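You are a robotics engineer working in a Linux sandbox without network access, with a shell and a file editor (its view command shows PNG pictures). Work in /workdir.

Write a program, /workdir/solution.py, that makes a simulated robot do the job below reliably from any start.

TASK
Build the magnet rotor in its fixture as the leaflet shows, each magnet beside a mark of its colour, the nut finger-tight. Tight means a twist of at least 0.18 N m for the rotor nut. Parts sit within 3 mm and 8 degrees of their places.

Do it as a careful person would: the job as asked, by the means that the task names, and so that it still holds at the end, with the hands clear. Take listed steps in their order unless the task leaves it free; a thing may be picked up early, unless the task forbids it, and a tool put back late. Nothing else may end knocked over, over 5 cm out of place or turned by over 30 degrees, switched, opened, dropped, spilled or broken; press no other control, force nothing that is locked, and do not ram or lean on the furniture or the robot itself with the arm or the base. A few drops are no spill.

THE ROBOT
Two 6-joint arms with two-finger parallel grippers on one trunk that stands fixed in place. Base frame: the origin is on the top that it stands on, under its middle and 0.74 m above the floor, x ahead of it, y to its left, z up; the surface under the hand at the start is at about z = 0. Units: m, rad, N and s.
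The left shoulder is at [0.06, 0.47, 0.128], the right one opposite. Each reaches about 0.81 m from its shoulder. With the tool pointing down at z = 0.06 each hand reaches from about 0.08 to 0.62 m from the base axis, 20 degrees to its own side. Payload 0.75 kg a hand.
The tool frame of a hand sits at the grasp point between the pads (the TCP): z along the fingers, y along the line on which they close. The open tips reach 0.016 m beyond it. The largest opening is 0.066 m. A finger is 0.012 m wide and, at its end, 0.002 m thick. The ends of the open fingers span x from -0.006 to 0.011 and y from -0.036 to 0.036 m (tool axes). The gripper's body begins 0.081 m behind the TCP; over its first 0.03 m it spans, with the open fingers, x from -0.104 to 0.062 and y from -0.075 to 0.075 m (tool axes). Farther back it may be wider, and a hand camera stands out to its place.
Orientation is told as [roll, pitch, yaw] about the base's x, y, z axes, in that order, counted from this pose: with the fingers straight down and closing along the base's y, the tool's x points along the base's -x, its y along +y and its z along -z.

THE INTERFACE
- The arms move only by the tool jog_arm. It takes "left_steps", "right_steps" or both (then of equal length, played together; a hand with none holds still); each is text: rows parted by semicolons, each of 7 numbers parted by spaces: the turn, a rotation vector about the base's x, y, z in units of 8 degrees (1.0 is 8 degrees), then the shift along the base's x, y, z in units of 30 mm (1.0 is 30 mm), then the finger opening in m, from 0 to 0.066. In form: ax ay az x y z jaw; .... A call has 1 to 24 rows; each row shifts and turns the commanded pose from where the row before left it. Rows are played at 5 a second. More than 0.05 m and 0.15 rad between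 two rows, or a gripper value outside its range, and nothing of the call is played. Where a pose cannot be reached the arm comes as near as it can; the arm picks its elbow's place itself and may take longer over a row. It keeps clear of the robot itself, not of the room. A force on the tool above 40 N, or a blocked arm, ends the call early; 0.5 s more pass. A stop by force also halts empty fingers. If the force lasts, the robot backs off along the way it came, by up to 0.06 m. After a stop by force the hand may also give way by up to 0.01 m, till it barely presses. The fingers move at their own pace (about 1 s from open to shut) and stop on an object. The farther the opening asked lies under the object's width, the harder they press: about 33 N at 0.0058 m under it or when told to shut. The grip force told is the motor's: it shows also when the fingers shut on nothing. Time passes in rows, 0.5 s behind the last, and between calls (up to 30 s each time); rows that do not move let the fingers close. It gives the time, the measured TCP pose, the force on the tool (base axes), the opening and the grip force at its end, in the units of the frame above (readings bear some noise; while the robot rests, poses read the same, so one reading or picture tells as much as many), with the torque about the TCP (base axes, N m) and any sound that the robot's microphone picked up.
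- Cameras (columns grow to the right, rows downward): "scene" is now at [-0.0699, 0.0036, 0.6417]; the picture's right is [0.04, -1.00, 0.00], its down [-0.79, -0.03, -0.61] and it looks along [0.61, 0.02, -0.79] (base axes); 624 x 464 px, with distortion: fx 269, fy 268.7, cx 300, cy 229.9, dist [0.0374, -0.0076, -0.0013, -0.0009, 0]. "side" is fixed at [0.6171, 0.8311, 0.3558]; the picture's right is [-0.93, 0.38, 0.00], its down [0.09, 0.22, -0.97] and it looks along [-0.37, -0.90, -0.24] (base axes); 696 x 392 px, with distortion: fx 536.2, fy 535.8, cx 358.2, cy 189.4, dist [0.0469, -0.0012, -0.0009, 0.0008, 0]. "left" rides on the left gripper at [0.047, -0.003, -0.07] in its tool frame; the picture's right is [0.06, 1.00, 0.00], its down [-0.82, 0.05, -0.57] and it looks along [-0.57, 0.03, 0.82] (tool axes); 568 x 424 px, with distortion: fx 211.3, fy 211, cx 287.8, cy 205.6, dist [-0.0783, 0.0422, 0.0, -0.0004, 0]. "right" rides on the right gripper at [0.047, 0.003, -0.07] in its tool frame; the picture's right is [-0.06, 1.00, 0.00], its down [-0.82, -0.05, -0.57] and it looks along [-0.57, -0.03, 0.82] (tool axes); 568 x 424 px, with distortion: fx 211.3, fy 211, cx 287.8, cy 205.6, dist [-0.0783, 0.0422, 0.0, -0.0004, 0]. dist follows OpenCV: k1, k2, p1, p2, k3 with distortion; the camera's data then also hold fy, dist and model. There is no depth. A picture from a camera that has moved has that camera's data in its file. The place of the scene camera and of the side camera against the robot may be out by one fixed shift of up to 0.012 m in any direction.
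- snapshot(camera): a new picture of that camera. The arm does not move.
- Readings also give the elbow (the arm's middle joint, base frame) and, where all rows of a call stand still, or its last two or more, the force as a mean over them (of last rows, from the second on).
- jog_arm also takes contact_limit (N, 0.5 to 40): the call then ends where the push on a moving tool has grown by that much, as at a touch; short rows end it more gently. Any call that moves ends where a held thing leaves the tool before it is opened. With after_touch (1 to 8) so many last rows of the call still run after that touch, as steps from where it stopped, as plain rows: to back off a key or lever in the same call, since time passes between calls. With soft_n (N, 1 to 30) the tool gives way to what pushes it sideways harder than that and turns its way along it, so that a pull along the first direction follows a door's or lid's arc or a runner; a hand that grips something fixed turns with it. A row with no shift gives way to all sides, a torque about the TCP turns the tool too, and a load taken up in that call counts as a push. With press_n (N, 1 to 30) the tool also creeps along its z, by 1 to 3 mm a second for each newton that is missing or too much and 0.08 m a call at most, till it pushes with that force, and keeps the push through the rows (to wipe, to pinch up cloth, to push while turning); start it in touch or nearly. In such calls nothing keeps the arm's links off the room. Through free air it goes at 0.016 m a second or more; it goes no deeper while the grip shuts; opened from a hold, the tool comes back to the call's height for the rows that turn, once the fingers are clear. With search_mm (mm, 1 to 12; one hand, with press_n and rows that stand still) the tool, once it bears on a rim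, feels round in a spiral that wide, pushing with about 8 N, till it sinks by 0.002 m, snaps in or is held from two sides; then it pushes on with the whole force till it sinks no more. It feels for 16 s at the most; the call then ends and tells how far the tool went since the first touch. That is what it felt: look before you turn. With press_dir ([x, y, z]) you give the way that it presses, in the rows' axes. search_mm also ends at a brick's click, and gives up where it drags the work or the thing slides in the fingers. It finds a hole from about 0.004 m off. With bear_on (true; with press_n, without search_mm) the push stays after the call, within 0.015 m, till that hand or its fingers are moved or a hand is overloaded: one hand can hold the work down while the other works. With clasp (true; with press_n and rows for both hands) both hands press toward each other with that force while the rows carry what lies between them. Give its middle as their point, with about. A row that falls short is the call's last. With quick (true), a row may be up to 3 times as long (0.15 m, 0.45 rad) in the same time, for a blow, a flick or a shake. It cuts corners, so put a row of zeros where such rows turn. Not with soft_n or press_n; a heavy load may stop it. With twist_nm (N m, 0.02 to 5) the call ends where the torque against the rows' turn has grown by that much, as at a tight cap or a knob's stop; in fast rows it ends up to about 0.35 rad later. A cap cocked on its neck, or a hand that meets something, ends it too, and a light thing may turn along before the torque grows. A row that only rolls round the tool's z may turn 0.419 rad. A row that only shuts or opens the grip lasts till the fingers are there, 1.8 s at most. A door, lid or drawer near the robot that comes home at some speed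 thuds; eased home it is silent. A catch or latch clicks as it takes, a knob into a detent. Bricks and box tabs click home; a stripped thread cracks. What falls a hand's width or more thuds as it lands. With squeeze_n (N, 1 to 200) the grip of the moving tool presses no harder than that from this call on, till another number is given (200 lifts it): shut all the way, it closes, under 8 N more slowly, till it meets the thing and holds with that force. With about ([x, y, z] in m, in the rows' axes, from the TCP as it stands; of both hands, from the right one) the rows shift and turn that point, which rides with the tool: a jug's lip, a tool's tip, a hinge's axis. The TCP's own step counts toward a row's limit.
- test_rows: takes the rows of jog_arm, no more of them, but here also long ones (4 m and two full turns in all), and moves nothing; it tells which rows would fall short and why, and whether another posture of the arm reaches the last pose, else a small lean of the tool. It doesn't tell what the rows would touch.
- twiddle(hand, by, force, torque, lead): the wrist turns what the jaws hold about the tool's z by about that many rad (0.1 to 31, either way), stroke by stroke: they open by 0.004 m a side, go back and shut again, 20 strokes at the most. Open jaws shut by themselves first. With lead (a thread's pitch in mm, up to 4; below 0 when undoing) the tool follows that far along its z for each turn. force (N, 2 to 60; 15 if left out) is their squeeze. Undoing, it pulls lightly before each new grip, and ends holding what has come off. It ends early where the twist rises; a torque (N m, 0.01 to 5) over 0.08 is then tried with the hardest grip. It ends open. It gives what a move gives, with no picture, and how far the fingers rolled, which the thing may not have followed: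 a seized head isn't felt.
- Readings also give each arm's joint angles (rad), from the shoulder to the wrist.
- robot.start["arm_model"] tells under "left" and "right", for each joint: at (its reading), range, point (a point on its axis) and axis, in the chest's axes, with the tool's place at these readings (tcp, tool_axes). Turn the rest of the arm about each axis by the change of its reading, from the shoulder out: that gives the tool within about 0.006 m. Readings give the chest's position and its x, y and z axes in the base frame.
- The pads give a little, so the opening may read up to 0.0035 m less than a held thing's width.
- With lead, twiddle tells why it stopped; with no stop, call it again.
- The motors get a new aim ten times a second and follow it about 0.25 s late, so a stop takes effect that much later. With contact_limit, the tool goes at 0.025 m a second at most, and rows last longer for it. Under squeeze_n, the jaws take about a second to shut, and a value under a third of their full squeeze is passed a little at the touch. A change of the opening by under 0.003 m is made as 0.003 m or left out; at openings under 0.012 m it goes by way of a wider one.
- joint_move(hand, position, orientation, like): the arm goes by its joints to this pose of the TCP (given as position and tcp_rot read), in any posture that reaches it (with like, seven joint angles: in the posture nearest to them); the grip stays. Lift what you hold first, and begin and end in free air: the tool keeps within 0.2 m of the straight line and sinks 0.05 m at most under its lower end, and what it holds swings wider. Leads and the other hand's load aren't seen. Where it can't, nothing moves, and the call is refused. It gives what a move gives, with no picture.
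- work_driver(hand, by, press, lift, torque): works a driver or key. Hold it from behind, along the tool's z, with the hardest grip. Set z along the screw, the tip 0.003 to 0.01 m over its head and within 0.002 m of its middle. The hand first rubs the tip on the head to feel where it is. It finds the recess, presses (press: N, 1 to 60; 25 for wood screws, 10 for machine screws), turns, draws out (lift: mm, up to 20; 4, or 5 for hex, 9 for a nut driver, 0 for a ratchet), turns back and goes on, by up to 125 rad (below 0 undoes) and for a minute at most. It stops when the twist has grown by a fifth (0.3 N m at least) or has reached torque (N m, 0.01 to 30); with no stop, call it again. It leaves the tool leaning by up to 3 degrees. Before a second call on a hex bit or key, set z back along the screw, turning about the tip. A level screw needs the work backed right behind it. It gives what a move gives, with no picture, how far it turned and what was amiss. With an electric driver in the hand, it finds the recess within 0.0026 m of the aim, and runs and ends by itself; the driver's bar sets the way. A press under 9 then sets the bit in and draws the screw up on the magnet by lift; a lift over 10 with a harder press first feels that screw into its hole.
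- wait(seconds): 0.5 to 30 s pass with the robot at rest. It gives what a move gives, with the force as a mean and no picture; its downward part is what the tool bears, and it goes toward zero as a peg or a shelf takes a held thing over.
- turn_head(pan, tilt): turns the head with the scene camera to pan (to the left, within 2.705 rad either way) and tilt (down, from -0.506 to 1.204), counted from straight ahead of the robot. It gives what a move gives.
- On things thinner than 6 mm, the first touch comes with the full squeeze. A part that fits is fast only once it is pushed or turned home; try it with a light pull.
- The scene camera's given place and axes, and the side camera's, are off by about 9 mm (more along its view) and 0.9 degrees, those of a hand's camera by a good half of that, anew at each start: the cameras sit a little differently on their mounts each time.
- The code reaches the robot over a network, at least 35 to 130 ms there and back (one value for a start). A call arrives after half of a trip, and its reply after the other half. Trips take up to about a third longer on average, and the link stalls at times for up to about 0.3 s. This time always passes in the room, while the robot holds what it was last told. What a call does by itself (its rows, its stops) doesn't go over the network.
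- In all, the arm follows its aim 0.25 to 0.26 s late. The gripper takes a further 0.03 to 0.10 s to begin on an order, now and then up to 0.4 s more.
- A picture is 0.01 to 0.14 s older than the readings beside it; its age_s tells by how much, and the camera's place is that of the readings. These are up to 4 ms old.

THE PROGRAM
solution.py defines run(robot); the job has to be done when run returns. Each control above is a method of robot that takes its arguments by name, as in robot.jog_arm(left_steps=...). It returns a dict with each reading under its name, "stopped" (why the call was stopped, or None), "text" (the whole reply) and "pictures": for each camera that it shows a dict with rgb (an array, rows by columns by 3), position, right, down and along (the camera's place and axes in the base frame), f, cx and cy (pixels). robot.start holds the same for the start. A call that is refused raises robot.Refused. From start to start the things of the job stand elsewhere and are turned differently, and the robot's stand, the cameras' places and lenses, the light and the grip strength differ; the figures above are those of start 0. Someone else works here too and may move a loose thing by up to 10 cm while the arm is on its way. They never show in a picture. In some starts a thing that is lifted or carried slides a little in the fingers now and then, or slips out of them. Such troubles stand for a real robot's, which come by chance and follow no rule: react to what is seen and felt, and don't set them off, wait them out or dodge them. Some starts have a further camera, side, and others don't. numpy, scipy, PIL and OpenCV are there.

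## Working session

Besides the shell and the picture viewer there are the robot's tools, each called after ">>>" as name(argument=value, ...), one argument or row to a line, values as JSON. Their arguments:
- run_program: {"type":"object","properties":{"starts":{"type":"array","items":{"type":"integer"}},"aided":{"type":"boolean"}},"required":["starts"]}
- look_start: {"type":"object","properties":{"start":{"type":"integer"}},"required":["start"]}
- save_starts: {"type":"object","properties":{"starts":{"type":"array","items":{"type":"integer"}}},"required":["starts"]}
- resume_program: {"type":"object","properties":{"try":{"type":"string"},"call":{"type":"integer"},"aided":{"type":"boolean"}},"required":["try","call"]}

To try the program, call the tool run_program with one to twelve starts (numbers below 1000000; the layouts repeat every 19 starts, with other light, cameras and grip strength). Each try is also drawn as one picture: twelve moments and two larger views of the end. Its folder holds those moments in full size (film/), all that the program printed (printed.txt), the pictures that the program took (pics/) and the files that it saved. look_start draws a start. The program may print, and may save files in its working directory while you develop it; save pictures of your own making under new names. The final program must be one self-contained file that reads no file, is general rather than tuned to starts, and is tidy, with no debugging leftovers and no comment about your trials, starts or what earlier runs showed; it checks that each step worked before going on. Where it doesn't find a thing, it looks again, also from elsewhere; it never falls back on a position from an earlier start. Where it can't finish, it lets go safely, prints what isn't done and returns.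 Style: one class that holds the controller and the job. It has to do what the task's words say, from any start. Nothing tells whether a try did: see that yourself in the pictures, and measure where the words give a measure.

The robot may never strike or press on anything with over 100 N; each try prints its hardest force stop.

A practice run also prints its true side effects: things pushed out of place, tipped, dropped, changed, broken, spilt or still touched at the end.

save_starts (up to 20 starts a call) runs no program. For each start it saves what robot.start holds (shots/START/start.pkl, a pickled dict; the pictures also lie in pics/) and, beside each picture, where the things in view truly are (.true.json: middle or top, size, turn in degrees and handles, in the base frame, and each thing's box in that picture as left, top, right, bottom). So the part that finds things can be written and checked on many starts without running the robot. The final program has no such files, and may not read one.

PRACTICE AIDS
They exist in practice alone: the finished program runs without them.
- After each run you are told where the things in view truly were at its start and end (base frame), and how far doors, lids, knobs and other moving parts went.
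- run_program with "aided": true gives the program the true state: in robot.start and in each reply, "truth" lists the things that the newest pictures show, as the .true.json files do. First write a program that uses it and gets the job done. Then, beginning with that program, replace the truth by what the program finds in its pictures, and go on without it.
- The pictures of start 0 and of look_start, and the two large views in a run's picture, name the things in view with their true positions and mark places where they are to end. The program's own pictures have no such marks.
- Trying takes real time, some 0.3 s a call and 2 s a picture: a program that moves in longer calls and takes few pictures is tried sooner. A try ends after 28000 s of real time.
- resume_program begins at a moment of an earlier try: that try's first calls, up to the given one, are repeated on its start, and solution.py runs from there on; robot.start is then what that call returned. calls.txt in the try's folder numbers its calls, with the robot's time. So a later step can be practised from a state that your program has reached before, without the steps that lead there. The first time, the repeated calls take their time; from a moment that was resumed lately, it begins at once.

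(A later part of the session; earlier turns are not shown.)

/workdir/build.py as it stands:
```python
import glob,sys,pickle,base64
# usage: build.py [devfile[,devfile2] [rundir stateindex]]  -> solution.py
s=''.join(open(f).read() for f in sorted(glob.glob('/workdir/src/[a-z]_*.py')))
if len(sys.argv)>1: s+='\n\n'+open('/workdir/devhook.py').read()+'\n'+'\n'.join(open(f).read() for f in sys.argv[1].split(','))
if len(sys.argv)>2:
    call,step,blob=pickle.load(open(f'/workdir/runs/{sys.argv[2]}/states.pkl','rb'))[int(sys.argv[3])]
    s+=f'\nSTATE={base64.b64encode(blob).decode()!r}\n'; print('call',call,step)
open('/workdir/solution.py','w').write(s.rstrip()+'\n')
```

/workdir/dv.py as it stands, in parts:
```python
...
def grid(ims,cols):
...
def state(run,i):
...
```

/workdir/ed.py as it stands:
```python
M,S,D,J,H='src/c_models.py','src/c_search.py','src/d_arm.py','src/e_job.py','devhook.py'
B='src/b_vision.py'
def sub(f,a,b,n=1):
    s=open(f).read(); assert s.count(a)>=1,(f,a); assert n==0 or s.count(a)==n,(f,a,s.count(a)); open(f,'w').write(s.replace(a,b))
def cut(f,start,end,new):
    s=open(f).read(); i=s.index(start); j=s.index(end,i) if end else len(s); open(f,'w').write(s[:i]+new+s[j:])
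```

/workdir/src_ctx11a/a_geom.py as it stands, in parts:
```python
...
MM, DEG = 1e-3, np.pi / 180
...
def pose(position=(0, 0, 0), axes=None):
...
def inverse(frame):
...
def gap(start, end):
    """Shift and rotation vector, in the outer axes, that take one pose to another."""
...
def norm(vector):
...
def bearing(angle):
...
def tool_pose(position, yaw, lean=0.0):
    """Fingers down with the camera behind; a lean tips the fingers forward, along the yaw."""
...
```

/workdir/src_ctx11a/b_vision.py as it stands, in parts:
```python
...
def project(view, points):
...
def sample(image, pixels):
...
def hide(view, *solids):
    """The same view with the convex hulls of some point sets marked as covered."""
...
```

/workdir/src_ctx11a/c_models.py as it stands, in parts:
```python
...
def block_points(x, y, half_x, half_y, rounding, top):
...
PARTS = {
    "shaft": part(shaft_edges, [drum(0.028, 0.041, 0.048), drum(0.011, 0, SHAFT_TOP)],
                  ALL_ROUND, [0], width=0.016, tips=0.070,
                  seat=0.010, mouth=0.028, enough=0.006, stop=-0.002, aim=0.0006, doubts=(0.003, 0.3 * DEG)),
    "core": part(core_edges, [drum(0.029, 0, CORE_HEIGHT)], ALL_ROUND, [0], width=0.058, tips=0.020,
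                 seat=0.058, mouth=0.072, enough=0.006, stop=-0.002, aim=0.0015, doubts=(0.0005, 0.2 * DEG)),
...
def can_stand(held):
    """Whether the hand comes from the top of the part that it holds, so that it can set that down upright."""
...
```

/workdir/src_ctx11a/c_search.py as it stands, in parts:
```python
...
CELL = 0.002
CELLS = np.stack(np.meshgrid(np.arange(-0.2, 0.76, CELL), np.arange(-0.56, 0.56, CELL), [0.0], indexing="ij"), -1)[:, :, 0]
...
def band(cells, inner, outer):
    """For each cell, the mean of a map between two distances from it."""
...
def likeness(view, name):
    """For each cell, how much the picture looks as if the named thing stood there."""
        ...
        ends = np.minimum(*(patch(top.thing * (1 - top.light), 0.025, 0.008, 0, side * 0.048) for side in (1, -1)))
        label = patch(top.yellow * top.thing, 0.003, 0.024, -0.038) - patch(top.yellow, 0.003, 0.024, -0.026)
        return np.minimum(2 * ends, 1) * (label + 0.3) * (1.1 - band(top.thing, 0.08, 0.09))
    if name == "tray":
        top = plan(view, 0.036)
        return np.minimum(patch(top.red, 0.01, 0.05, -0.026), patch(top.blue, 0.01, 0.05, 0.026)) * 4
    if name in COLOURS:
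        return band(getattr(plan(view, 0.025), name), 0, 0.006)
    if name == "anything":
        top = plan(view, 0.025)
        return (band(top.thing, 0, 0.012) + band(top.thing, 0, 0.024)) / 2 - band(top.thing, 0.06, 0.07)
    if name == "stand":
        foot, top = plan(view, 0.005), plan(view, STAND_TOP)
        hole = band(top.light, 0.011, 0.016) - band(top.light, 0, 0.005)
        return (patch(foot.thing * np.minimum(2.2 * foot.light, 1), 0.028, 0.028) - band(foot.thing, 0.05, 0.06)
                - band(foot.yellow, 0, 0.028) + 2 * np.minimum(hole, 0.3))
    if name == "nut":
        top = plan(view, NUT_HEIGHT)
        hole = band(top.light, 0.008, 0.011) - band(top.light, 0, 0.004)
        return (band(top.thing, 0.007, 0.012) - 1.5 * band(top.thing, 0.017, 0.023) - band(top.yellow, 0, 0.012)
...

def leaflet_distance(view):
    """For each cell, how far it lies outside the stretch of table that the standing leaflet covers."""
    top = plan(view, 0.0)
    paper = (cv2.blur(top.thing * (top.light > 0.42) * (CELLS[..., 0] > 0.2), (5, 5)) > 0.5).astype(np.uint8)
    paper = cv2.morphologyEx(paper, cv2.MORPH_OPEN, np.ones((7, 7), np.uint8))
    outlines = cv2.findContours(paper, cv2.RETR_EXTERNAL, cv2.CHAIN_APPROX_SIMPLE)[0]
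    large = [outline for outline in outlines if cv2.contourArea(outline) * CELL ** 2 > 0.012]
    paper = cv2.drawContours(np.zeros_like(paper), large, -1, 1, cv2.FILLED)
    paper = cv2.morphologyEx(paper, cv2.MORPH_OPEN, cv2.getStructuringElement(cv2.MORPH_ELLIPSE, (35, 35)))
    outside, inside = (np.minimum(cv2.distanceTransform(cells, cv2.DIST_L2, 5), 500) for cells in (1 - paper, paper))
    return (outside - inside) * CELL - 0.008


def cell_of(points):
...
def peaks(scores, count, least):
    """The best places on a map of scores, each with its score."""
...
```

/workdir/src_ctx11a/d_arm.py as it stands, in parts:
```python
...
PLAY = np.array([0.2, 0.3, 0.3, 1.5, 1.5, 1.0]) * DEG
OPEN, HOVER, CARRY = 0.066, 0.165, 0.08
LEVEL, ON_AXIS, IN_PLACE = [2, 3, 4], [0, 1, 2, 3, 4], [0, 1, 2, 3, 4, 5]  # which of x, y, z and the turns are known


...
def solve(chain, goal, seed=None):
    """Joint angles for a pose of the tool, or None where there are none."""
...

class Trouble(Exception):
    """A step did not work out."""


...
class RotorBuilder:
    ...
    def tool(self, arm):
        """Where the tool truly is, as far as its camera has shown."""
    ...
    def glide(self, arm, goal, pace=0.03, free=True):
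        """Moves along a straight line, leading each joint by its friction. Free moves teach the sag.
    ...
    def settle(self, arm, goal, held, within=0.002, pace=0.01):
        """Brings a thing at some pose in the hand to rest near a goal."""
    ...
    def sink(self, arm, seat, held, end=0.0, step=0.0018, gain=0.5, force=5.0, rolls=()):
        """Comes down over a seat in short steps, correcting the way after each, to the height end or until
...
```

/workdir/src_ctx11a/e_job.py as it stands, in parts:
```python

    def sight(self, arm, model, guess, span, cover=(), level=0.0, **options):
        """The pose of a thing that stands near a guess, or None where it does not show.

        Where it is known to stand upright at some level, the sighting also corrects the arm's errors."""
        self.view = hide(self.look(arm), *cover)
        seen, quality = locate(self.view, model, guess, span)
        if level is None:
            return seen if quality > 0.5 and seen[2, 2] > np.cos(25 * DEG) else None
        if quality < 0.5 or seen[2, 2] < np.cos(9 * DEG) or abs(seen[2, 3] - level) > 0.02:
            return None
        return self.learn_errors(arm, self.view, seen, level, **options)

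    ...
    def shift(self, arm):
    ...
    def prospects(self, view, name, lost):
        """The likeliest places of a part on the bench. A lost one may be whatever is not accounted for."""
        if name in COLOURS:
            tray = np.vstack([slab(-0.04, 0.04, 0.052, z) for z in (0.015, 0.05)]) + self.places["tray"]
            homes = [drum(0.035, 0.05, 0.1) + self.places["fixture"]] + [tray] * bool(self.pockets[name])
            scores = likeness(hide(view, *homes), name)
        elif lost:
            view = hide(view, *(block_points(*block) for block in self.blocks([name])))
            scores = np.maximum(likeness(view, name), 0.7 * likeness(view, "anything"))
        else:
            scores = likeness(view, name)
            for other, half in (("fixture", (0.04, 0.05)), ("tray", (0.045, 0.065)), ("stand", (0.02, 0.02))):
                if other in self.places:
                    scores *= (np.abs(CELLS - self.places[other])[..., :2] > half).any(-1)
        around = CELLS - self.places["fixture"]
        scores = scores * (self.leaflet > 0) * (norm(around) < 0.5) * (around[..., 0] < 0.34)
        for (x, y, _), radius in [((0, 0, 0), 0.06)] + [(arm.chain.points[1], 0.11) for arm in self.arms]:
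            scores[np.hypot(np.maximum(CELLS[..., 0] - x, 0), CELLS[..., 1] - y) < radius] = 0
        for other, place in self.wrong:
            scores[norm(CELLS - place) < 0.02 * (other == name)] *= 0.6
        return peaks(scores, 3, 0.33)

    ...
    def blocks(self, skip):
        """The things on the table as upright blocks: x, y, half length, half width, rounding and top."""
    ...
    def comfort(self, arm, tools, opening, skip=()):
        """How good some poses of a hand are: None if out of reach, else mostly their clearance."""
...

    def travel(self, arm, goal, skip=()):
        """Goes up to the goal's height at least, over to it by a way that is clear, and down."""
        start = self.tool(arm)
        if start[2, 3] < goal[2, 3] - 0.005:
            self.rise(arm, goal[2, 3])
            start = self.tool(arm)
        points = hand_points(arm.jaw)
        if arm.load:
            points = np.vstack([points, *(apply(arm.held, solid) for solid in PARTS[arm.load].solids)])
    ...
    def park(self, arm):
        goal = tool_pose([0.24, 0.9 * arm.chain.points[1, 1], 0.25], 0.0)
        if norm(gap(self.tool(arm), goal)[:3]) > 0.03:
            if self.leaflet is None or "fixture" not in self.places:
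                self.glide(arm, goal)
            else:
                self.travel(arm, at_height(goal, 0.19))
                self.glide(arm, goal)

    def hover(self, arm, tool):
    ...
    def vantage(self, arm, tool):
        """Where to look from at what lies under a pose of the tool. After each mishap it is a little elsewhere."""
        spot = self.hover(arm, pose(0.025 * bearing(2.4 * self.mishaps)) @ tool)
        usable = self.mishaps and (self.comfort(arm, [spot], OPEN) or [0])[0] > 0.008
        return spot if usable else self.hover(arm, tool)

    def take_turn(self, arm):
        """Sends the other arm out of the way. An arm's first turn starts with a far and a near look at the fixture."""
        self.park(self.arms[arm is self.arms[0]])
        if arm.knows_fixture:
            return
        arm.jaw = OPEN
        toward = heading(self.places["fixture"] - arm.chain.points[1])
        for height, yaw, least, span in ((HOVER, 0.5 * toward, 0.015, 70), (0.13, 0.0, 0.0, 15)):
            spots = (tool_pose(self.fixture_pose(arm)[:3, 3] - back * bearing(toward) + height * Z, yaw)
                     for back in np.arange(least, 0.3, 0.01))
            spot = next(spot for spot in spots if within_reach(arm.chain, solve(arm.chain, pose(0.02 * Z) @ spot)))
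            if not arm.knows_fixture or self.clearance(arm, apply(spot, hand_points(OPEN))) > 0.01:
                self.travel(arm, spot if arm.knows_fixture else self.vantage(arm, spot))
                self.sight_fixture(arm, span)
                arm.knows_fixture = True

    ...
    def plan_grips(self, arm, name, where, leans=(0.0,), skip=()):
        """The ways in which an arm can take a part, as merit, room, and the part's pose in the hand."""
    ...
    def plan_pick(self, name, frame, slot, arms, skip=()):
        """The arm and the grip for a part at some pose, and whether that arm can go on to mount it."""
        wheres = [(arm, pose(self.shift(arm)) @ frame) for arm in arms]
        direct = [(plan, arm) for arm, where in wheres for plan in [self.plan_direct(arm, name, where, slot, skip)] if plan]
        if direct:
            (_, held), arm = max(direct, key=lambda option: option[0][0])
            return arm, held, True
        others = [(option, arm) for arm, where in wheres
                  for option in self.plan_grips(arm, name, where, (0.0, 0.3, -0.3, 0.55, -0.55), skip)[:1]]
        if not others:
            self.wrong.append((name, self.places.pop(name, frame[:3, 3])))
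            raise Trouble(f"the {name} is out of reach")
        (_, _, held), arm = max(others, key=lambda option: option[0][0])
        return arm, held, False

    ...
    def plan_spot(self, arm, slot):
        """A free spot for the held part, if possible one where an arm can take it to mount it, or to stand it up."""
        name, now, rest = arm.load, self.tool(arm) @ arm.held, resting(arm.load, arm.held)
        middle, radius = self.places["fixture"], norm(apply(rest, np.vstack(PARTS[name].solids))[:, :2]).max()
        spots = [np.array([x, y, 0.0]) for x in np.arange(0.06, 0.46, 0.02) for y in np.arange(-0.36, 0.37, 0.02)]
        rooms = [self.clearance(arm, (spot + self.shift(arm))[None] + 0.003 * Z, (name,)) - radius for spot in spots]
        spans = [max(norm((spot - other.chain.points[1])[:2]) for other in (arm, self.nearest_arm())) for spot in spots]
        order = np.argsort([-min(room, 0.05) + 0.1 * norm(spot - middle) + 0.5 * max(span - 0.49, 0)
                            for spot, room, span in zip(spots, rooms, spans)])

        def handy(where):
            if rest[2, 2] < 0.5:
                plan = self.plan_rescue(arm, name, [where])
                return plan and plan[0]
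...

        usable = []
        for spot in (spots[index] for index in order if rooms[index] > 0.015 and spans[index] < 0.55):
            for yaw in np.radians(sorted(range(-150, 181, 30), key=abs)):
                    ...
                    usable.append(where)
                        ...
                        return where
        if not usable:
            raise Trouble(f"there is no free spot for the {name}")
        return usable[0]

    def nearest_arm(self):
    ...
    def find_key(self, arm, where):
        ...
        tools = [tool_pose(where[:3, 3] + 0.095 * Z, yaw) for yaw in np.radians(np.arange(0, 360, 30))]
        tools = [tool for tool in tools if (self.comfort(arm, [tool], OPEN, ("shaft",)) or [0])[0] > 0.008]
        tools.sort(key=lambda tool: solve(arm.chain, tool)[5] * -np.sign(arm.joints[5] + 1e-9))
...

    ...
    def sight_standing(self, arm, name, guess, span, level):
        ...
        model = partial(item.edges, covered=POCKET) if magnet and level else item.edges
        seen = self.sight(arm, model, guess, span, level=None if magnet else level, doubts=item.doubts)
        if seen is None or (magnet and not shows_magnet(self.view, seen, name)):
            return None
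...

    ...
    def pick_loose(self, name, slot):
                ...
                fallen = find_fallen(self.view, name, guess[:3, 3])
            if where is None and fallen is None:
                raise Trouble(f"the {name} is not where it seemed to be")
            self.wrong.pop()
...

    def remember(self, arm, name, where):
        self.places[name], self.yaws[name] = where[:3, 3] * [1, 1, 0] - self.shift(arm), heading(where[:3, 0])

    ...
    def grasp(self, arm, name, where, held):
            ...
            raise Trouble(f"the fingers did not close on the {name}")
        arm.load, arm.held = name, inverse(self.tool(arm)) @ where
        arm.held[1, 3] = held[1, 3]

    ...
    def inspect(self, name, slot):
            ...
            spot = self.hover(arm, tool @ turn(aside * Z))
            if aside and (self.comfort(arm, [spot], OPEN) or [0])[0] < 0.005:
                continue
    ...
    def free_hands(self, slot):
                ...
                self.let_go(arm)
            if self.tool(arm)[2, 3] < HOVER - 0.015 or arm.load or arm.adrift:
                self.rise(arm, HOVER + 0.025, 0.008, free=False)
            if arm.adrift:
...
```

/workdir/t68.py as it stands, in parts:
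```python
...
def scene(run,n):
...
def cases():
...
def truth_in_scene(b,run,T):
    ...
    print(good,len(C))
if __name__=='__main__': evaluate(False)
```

```bash
cd /workdir && cat > e5.py <<'EOF'
from ed import *
# --- search for lost parts
sub(S,'''    if name == "anything":
        top = plan(view, 0.025)
        return (band(top.thing, 0, 0.012) + band(top.thing, 0, 0.024)) / 2 - band(top.thing, 0.06, 0.07)
''','')
sub(S,'''def leaflet_distance(view):''','''def oddity(view, radius, leaflet):
    """For each cell, how much anything of about some radius, other than the leaflet, stands out from the table."""
    eye, height = view.pose[:3, 3], 0.9 * radius
    behind = eye + (CELLS + height * Z - eye) * eye[2] / (eye[2] - height)
    thing = plan(view, height).thing * (leaflet[cell_of(behind)] > 0.006)
    return (band(thing, 0, 0.43 * radius) + band(thing, 0, 0.86 * radius)) / 2 - 2 * band(thing, 2.1 * radius, 2.5 * radius)


def leaflet_distance(view):''')
cut(J,'''        elif lost:
''','''        around = CELLS''','''        else:
            scores = likeness(view, name)
            for other, half in (("fixture", (0.04, 0.05)), ("tray", (0.045, 0.065)), ("stand", (0.02, 0.02))):
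                if other in self.places:
                    scores *= (np.abs(CELLS - self.places[other])[..., :2] > half).any(-1)
            if lost:
                view = hide(view, *(block_points(*block) for block in self.blocks([name])))
                scores = np.max([scores, likeness(view, name), 0.7 * oddity(view, PARTS[name].radius, self.leaflet)], 0)
''')
sub(J,'''        for (x, y, _), radius in [((0, 0, 0), 0.06)] + [(arm.chain.points[1], 0.11) for arm in self.arms]:
''','''        for (x, y, _), radius in [((0, 0, 0), 0.06)] + [(arm.chain.points[1], 0.11) for arm in self.arms]:
''')
sub(J,'''(norm(around) < 0.5) * (around[..., 0] < 0.34)''','''(norm(around) < 0.5) * (around[..., 0] < 0.34) * (CELLS[..., 0] > -0.1)''')
# --- a lying shaft can pass for a standing one
sub(J,'''    def sight(self, arm, model, guess, span, cover=(), level=0.0, **options):''','''    def sight(self, arm, model, guess, span, cover=(), level=0.0, least=0.5, **options):''')
sub(J,'''            return seen if quality > 0.5 and seen[2, 2]''','''            return seen if quality > least and seen[2, 2]''')
sub(J,'''        if quality < 0.5 or seen[2, 2] < np.cos(9 * DEG)''','''        if quality < least or seen[2, 2] < np.cos(9 * DEG)''')
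sub(J,'''        seen = self.sight(arm, model, guess, span, level=None if magnet else level, doubts=item.doubts)
''','''        least = 0.58 if name == "shaft" else 0.5  # a lying shaft shows much of a standing one's outline
        seen = self.sight(arm, model, guess, span, level=None if magnet else level, least=least, doubts=item.doubts)
''')
# --- vantage
cut(J,'''        """Where to look from at what lies under''','''    def take_turn''','''        """Where to look from at what lies under a pose of the tool: for a leaning hand farther back, and after each
        mishap a little elsewhere."""
        back = -0.1 * tool[:3, 2] * [1, 1, 0]
        for aside in (0.025 * bearing(2.4 * self.mishaps) * bool(self.mishaps), 0.0):
            spot = self.hover(arm, pose(back + aside) @ tool)
            if self.room(arm, [spot], OPEN) > 0.008:
                return spot
        return self.hover(arm, tool)

''')
sub(J,'''    def travel(self, arm, goal, skip=()):''','''    def room(self, arm, tools, opening, skip=()):
        """The clearance of some poses of a hand, or 0 if they are out of reach."""
        return (self.comfort(arm, tools, opening, skip) or [0.0])[0]

    def travel(self, arm, goal, skip=()):''')
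sub(J,'''(self.comfort(arm, [tool], OPEN, ("shaft",)) or [0])[0] > 0.008''','''self.room(arm, [tool], OPEN, ("shaft",)) > 0.008''')
sub(J,'''(self.comfort(arm, [spot], OPEN) or [0])[0] < 0.005''','''self.room(arm, [spot], OPEN) < 0.005''')
# --- free spots
sub(J,'''        spans = [max(norm((spot - other.chain.points[1])[:2]) for other in (arm, self.nearest_arm())) for spot in spots]
        order = np.argsort([-min(room, 0.05) + 0.1 * norm(spot - middle) + 0.5 * max(span - 0.49, 0)
                            for spot, room, span in zip(spots, rooms, spans)])
''','''        users = (arm, self.nearest_arm()) if can_stand(arm.held) else (arm,)
        strains = [max(abs(norm((spot - user.chain.points[1])[:2]) - 0.37) - 0.12 for user in users) for spot in spots]
        order = np.argsort([-min(room, 0.05) + 0.1 * norm(spot - middle) + 0.5 * max(strain, 0)
                            for spot, room, strain in zip(spots, rooms, strains)])
''')
sub(J,'''            if rest[2, 2] < 0.5:
                plan =''','''            if not can_stand(arm.held):
                plan =''')
sub(J,'''rooms[index] > 0.015 and spans[index] < 0.55''','''rooms[index] > 0.015 and strains[index] < 0.06''')
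sub(J,'''        if not usable:
            raise Trouble(f"there is no free spot for the {name}")
        return usable[0]
''','''        return usable[0] if usable else arm.source
''')
sub(J,'''        """A free spot for the held part, if possible one where an arm can take it to mount it, or to stand it up."""''',
'''        """A free spot for the held part, if possible one where an arm can take it to mount it, or to stand it up.

        Where there is none, the part goes back to where it was taken from."""''')
sub(J,'''        arm.load, arm.held = name, inverse(self.tool(arm)) @ where
''','''        arm.load, arm.source, arm.held = name, where, inverse(self.tool(arm)) @ where
''')
# --- a nut on its flat
sub(J,'''            if where is None and fallen is None:
''','''            if where is None and name == "nut" and self.mishaps:
                self.topple_nut(arm, guess[:3, 3])
            if where is None and fallen is None:
''')
sub(J,'''    def remember(self, arm, name, where):''','''    def topple_nut(self, arm, near):
        """Where something small shows near a place, it may be the nut standing on a flat. The shut fingers sweep
        over it, higher than a lying nut."""
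        view = hide(self.view, *(block_points(*block) + self.shift(arm) for block in self.blocks(["nut"])))
        for place, _ in peaks(oddity(view, PARTS["nut"].radius, self.leaflet) * (norm(CELLS - near) < 0.025), 1, 0.4):
            top = pose(place + 0.015 * Z)
            sweeps = [[top @ inverse(held) @ pose(y * Y) for y in (-0.025, 0.012)]
                      for _, _, held in self.plan_grips(arm, "nut", top, LEANS)]
            sweeps = [ends for ends in sweeps if self.room(arm, ends, 0.0, ("nut",)) > 0.002][:5]
            if sweeps:
                (start, end), arm.jaw = sweeps[self.mishaps % len(sweeps)], 0.0
                self.travel(arm, self.hover(arm, start))
                self.settle(arm, pose(0.025 * Z) @ start, np.eye(4), pace=0.02)
                if self.sink(arm, start, np.eye(4), step=0.004)[2] < 0.002:
                    self.glide(arm, end, pace=0.003)
                self.wrong.pop()

    def remember(self, arm, name, where):''')
sub(J,'''(0.0, 0.3, -0.3, 0.55, -0.55), skip)''','''LEANS, skip)''')
sub(D,'''OPEN, HOVER, CARRY = 0.066, 0.165, 0.08
''','''OPEN, HOVER, CARRY = 0.066, 0.165, 0.08
LEANS = (0.0, 0.3, -0.3, 0.55, -0.55)
''')
# --- cornered
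sub(J,'''        goal = tool_pose([0.24, 0.9 * arm.chain.points[1, 1], 0.25], 0.0)
''','''        goal = parking(arm.chain)
''')
sub(D,'''class Trouble(Exception):''','''def parking(chain):
    return tool_pose([0.24, 0.9 * chain.points[1, 1], 0.25], 0.0)


class Trouble(Exception):''')
sub(J,'''            if self.tool(arm)[2, 3] < HOVER - 0.015 or arm.load or arm.adrift:
''','''            cornered = arm.adrift and len(arm.barred) > 1 and norm(gap(*arm.barred[-2:])[:3]) < 0.05
            if cornered and not arm.load and self.tool(arm)[2, 3] > 0.12:  # it gets away from the body by its joints
                arm.aim = solve(arm.chain, parking(arm.chain))
            elif self.tool(arm)[2, 3] < HOVER - 0.015 or arm.load or arm.adrift:
''')
EOF
python e5.py && python build.py && python lint.py | tail -4; sed -i "s/if __name__=='__main__': evaluate(False)/if __name__=='__main__': evaluate(len(__import__('sys').argv)>1)/" t68.py; python t68.py 1 | cut -c1-130
```

```text
unused local users in plan_spot
unused local held in topple_nut
unused globals ['magnet_edges', 'run']
unknown attrs set() unused {'__init__', 'build'}
ok  049_start77 shaft ([175, 164, 60], -155.0, 0) [168 168]0.76*(4) [260  96]0.65 [194 184]0.65*(29)
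ok  049_start77 core ([99, 187, 24], 175.0, 8) [ 90 192]0.64*(6)
BAD 049_start78 shaft ([259, 17, 25], 34.0, 103) [ 376 -196]0.56 [230 -16]0.52 [258  26]0.47*(21)
ok  049_start78 core ([221, 260, 20], -6.0, 0) [218 246]0.94*(5) [ 374 -198]0.57 [ 398 -180]0.50
ok  049_start78 red ([190, -72, 9], -88.0, 90) [190 -80]0.78*(4)
ok  049_start78 blue ([-84, -191, 3], -152.0, 90) [ -96 -198]1.00*(15) [ -68 -186]0.67*(22)
ok  049_start78 ring ([194, -50, 5], -31.0, 0) [194 -60]0.95*(3) [ 376 -196]0.57 [ 394 -172]0.45
ok  049_start78 nut ([165, -162, 6], -179.0, 180) [ 164 -172]1.05*(4) [ 386 -280]0.39 [58 48]0.36
BAD 049_start81 shaft ([290, -297, 23], -118.0, 107) [160 260]0.67 [ 286 -312]0.56*(11) [ 420 -224]0.52
ok  049_start81 core ([85, 190, 29], -118.0, 90) [ 90 188]0.61*(9) [ 418 -232]0.54 [ 436 -208]0.50
ok  049_start81 red ([115, -132, 9], -90.0, 90) [ 104 -128]0.72*(11)
ok  049_start81 blue ([234, -200, 5], 174.0, 90) [ 212 -200]1.00*(18)
ok  049_start81 ring ([173, 284, 5], 106.0, 0) [172 278]0.99*(4) [ 420 -224]0.52 [154 254]0.52*(30)
ok  049_start81 nut ([276, -103, 6], 129.0, 180) [ 266 -104]0.67*(7) [154  76]0.36 [ 114 -190]0.35
BAD 049_start82 shaft ([420, 318, 23], -117.0, 107) [336 380]0.70 [448 322]0.53*(22) [414 326]0.34*(20)
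BAD 054_start120 shaft ([490, 40, 23], 154.0, 107) [344 382]0.70 [500  52]0.57*(13) [504  82]0.40
BAD 054_start121 shaft ([456, 283, 23], -13.0, 107) [300 -52]0.70 [336 196]0.36
BAD 054_start122 shaft ([431, 168, 60], 166.0, 0) [130 140]0.72 [434 168]0.70*(5) [464 176]0.66*(27)
ok  054_start122 core ([530, 291, 20], -60.0, 0) [532 290]0.98*(6) [562 292]0.54*(24) [546 318]0.44*(30)
ok  054_start122 red ([228, -50, 3], 116.0, 90) [212 -42]1.00*(26) [230 -66]0.51*(15)
BAD 054_start122 blue ([346, -59, 9], -87.0, 90) 
ok  054_start122 ring ([137, 156, 5], 30.0, 0) [140 154]0.93*(5) [116 136]0.50*(34) [380 232]0.47
ok  054_start122 nut ([347, -26, 12], -40.0, 90) [356 -20]0.52*(8)
BAD 054_start123 shaft ([237, 0, 33], 61.0, 63) [240 262]0.69 [228  -4]0.56*(19)
ok  054_start123 core ([401, 205, 20], 15.0, 0) [410 208]0.77*(3) [428 232]0.46*(32) [268  34]0.35
ok  054_start123 red ([173, -99, 3], -58.0, 90) [ 156 -102]1.00*(27) [184 -90]0.79*(9)
ok  054_start123 blue ([390, -154, 3], 6.0, 90) [ 372 -160]1.00*(29) [ 396 -142]0.75*(13)
ok  054_start124 shaft ([329, -201, 30], 44.0, 114) [ 308 -186]0.77*(22) [178 228]0.69 [ 336 -198]0.51*(9)
ok  054_start124 core ([61, -153, 20], 180.0, 0) [  56 -146]1.01*(4) [ 434 -262]0.67 [ 434 -292]0.59
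ok  054_start124 red ([112, -149, 9], -85.0, 90) [ 104 -140]0.84*(8)
ok  054_start124 blue ([141, -182, 20], -83.0, 180) [ 134 -176]0.97*(5)
ok  054_start124 ring ([193, 240, 5], 26.0, 0) [192 244]0.99*(1) [ 436 -274]0.68 [168 226]0.55*(29)
BAD 054_start125 shaft ([361, 105, 60], -106.0, 0) [230  42]0.70 [396 112]0.69*(18) [388  -8]0.45
ok  054_start125 red ([21, -200, 9], -84.0, 90) [  26 -200]0.86*(13)
ok  054_start125 blue ([344, -211, 3], -149.0, 90) [ 338 -210]1.00*(24) [ 368 -206]0.39*(8)
ok  054_start125 ring ([223, 31, 12], -15.0, 164) [242  30]0.79*(1) [212  34]0.52*(29) [286 128]0.43
ok  054_start125 nut ([388, -246, 6], 126.0, 0) [ 408 -250]0.85*(4) [220  10]0.38 [ 330 -114]0.34
ok  060_start126 shaft ([366, 126, 60], 58.0, 0) [360 132]0.76*(4) [110 148]0.73 [390 140]0.65*(28)
ok  060_start126 core ([140, 351, 20], -149.0, 0) [130 350]0.88*(9) [258  18]0.34
ok  060_start126 red ([300, -77, 9], -85.0, 90) [280 -72]0.83*(18)
ok  060_start126 blue ([319, -83, 9], -88.0, 90) [304 -78]0.60*(13)
ok  060_start126 ring ([176, 113, 5], 128.0, 0) [170 116]0.96*(4) [146  98]0.49*(34) [314 236]0.47
ok  060_start126 nut ([407, 19, 6], 61.0, 180) [404  22]1.08*(1) [252 186]0.36 [248  -8]0.35
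BAD 060_start127 shaft ([91, -180, 23], 160.0, 107) [218 226]0.68 [  80 -160]0.54*(12) [ 416 -162]0.53
BAD 060_start127 core ([31, 330, 29], 104.0, 90) [ 412 -164]0.54 [ 436 -146]0.45 [ 424 -192]0.39
ok  060_start128 shaft ([411, 434, 23], 151.0, 107) [406 444]0.70*(4) [314 126]0.59 [382 426]0.49*(34)
ok  060_start128 core ([20, 226, 20], 101.0, 0) [ 16 236]1.10*(3) [ 34 260]0.43*(27) [  4 264]0.40*(30)
ok  060_start128 red ([163, -30, 9], -87.0, 90) [158 -14]0.58*(5)
ok  060_start128 blue ([137, 2, 3], 68.0, 90) [122   6]1.00*(15)
ok  060_start128 ring ([341, 117, 5], -150.0, 0) [332 130]0.59*(7) [264 302]0.44
BAD 060_start129 shaft ([243, 195, 23], 109.0, 107) [354 -28]0.70 [246 314]0.69 [238 192]0.68*(8)
ok  060_start129 core ([194, 196, 20], -44.0, 0) [196 190]1.00*(0) [348 -26]0.70 [376 -14]0.58
ok  060_start129 red ([57, -63, 3], -93.0, 90) [ 50 -78]1.00*(13) [ 52 -48]0.68*(22)
ok  060_start129 blue ([157, -58, 9], -88.0, 90) [158 -62]0.58*(2)
ok  060_start129 ring ([218, 268, 5], -167.0, 0) [222 260]0.95*(3) [354 -28]0.70 [198 242]0.56*(30)
BAD 060_start130 shaft ([135, 108, 23], -89.0, 107) [300 160]0.65 [158 110]0.48*(13) [362  18]0.33
ok  060_start130 core ([335, -4, 20], -29.0, 0) [340  -4]0.87*(5) [370  -4]0.45*(25) [222 -60]0.33
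ok  060_start130 red ([261, -248, 9], -113.0, 90) [ 244 -234]1.00*(30) [ 274 -240]0.79*(9)
ok  060_start130 blue ([205, -204, 3], 167.0, 90) [ 196 -202]1.00*(19) [ 208 -174]0.35*(31)
ok  060_start130 ring ([313, 170, 5], -34.0, 0) [320 170]0.96*(3) [292 158]0.55*(33) [274  70]0.40
ok  060_start130 nut ([247, -213, 12], -10.0, 90) [ 252 -208]0.41*(7) [ 178 -234]0.35 [212 -40]0.35
BAD 060_start131 shaft ([243, 82, 23], -46.0, 107) [ 62 110]0.66 [ 346 -246]0.55 [252  84]0.49*(17)
48 62
```

```bash
cd /workdir && cat > t69.py <<'EOF'
from t68 import *
ims=[]
for run,idx,name,n,T in cases():
    if (run,name) in (('049_start78','ring'),('060_start129','ring'),('054_start121','shaft'),('060_start130','nut')):
        b=state(run,idx); b.places.pop(name,None); v=scene(run,n); t=truth_in_scene(b,run,T)
        h=hide(v,*(block_points(*k) for k in b.blocks([name])))
        eye,height=v.pose[:3,3],.9*PARTS[name].radius
        behind=eye+(CELLS+height*Z-eye)*eye[2]/(eye[2]-height); free=b.leaflet[cell_of(behind)]>.006
        top=plan(h,height); rgb=sample(v.image,project(v,CELLS+height*Z))[...,::-1].astype(np.uint8)
        m=np.dstack([top.thing*255,top.thing*255*free,top.thing*255*free]).astype(np.uint8)
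        c=cell_of(np.r_[t,0]); rgb=np.ascontiguousarray(rgb)
        for im in (rgb,m): cv2.circle(im,(int(c[1]),int(c[0])),22,(0,0,255),1)
        ims+= [cv2.resize(im[::-1,::-1],None,fx=.75,fy=.75,interpolation=cv2.INTER_AREA) for im in (rgb,m)]
cv2.imwrite('v/a.png',grid(ims,4))
EOF
python t69.py
```

```text
(no output)
```

View /workdir/v/a.png

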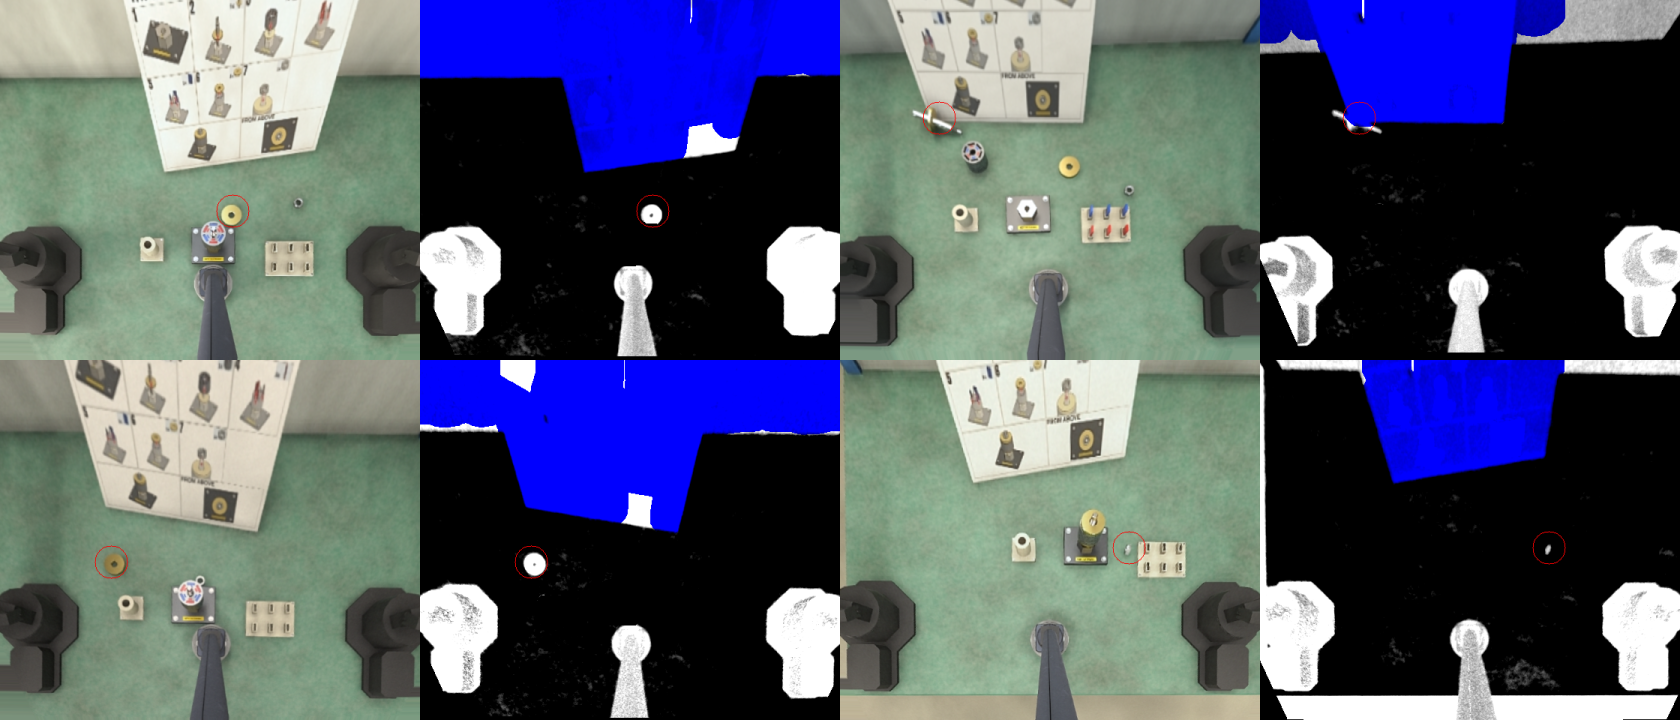

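```bash
cd /workdir && cat > t71.py <<'EOF'
from t68 import *
def mask(view,k,mode):
    top=plan(view,0.)
    paper=(cv2.blur(top.thing*(top.light>0.42)*(CELLS[...,0]>0.2),(5,5))>0.5).astype(np.uint8)
    if k: paper=cv2.morphologyEx(paper,cv2.MORPH_OPEN,np.ones((k,k),np.uint8))
    outlines=cv2.findContours(paper,cv2.RETR_EXTERNAL,cv2.CHAIN_APPROX_SIMPLE)[0]
    large=[o for o in outlines if cv2.contourArea(o)*CELL**2>0.012]
    paper=cv2.drawContours(np.zeros_like(paper),large,-1,1,cv2.FILLED)
    if mode: paper|=(top.thing>.5)&(band(paper.astype(np.float32),0,.05)>mode)
    return cv2.morphologyEx(paper,cv2.MORPH_OPEN,cv2.getStructuringElement(cv2.MORPH_ELLIPSE,(35,35)))
def firsts():
    seen=set()
    for d in sorted(glob.glob('runs/0[3-6]*')):
        run=d[5:]; s=run.split('start')[1]
        ns=sorted(int(os.path.basename(p).split('_')[0]) for p in glob.glob(f'{d}/pics/*_scene.png')); ns=[n for n in ns if 0<n<16]
        if ns and s not in seen and 'turn_head' in ''.join(open(d+'/calls.txt').readlines()[:14]): seen.add(s); yield run,scene(run,ns[0])
if __name__=='__main__':
    R=[]
    for run,v in firsts():
        a,b=mask(v,7,0),mask(v,0,0); near=(CELLS[...,0]<.6)&(np.abs(CELLS[...,1])<.45)
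        thing=plan(v,0.).thing>.5
        R.append((((b>a)&near).sum(),((b>a)&near&~thing).sum(),run,v,a,b))
    print(len(R),[(r[0],r[1]) for r in sorted(R,key=lambda r:-r[0])[:60]])
    ims=[]
    for r in sorted(R,key=lambda r:-r[0])[:24:2]:
        rgb=np.ascontiguousarray(sample(r[3].image,project(r[3],CELLS))[...,::-1].astype(np.uint8))
        for m,c in ((r[5],(255,0,255)),(r[4],(255,0,0))): cv2.drawContours(rgb,cv2.findContours(m,cv2.RETR_LIST,cv2.CHAIN_APPROX_SIMPLE)[0],-1,c,2)
        ims.append(cv2.resize(rgb[::-1,::-1][:380],None,fx=.7,fy=.7,interpolation=cv2.INTER_AREA))
    cv2.imwrite('v/a.png',grid(ims,4))
EOF
python t71.py | sed 's/np.int64//g'
```

```text
Traceback (most recent call last):
  File "/workdir/t71.py", line 19, in <module>
    for run,v in firsts():
                 ~~~~~~^^
  File "/workdir/t71.py", line 16, in firsts
    if ns and s not in seen and 'turn_head' in ''.join(open(d+'/calls.txt').readlines()[:14]): seen.add(s); yield run,scene(run,ns[0])
                                                       ~~~~^^^^^^^^^^^^^^^^
FileNotFoundError: [Errno 2] No such file or directory: 'runs/043_start58/calls.txt'
```

View /workdir/v/a.png

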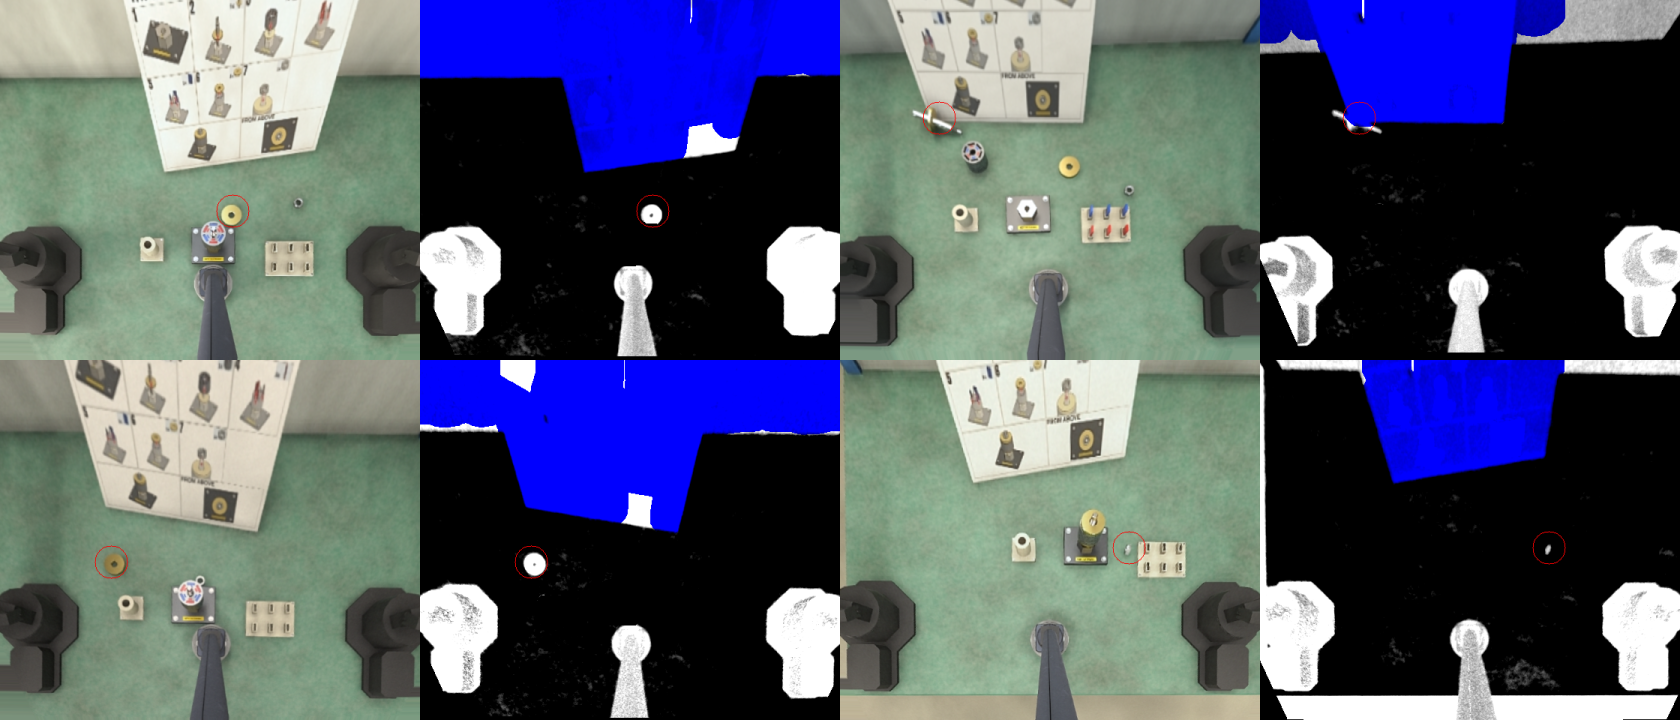

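```bash
cd /workdir && sed -i "s/if ns and s not in seen and 'turn_head'/if ns and s not in seen and os.path.exists(d+'\/calls.txt') and 'turn_head'/" t71.py && python t71.py | sed 's/np.int64//g'
```

```text
96 [((5841), (0)), ((5344), (1)), ((4680), (0)), ((4550), (0)), ((3938), (0)), ((3582), (1)), ((3524), (0)), ((3491), (0)), ((3484), (0)), ((3264), (0)), ((3221), (0)), ((3185), (0)), ((3183), (0)), ((3136), (0)), ((3101), (0)), ((3072), (0)), ((3044), (6)), ((3004), (3)), ((2969), (0)), ((2798), (0)), ((2794), (0)), ((2767), (0)), ((2744), (0)), ((2646), (0)), ((2619), (0)), ((2550), (0)), ((2528), (0)), ((2396), (1)), ((2376), (0)), ((2316), (0)), ((2303), (1)), ((2291), (0)), ((2266), (2)), ((2254), (0)), ((2216), (0)), ((2053), (0)), ((1926), (0)), ((260), (0)), ((30), (0)), ((25), (0)), ((18), (0)), ((14), (0)), ((10), (0)), ((9), (0)), ((8), (0)), ((8), (0)), ((8), (1)), ((7), (0)), ((7), (0)), ((6), (1)), ((5), (0)), ((5), (2)), ((4), (1)), ((4), (0)), ((3), (0)), ((3), (0)), ((2), (0)), ((2), (0)), ((2), (0)), ((1), (0))]
```

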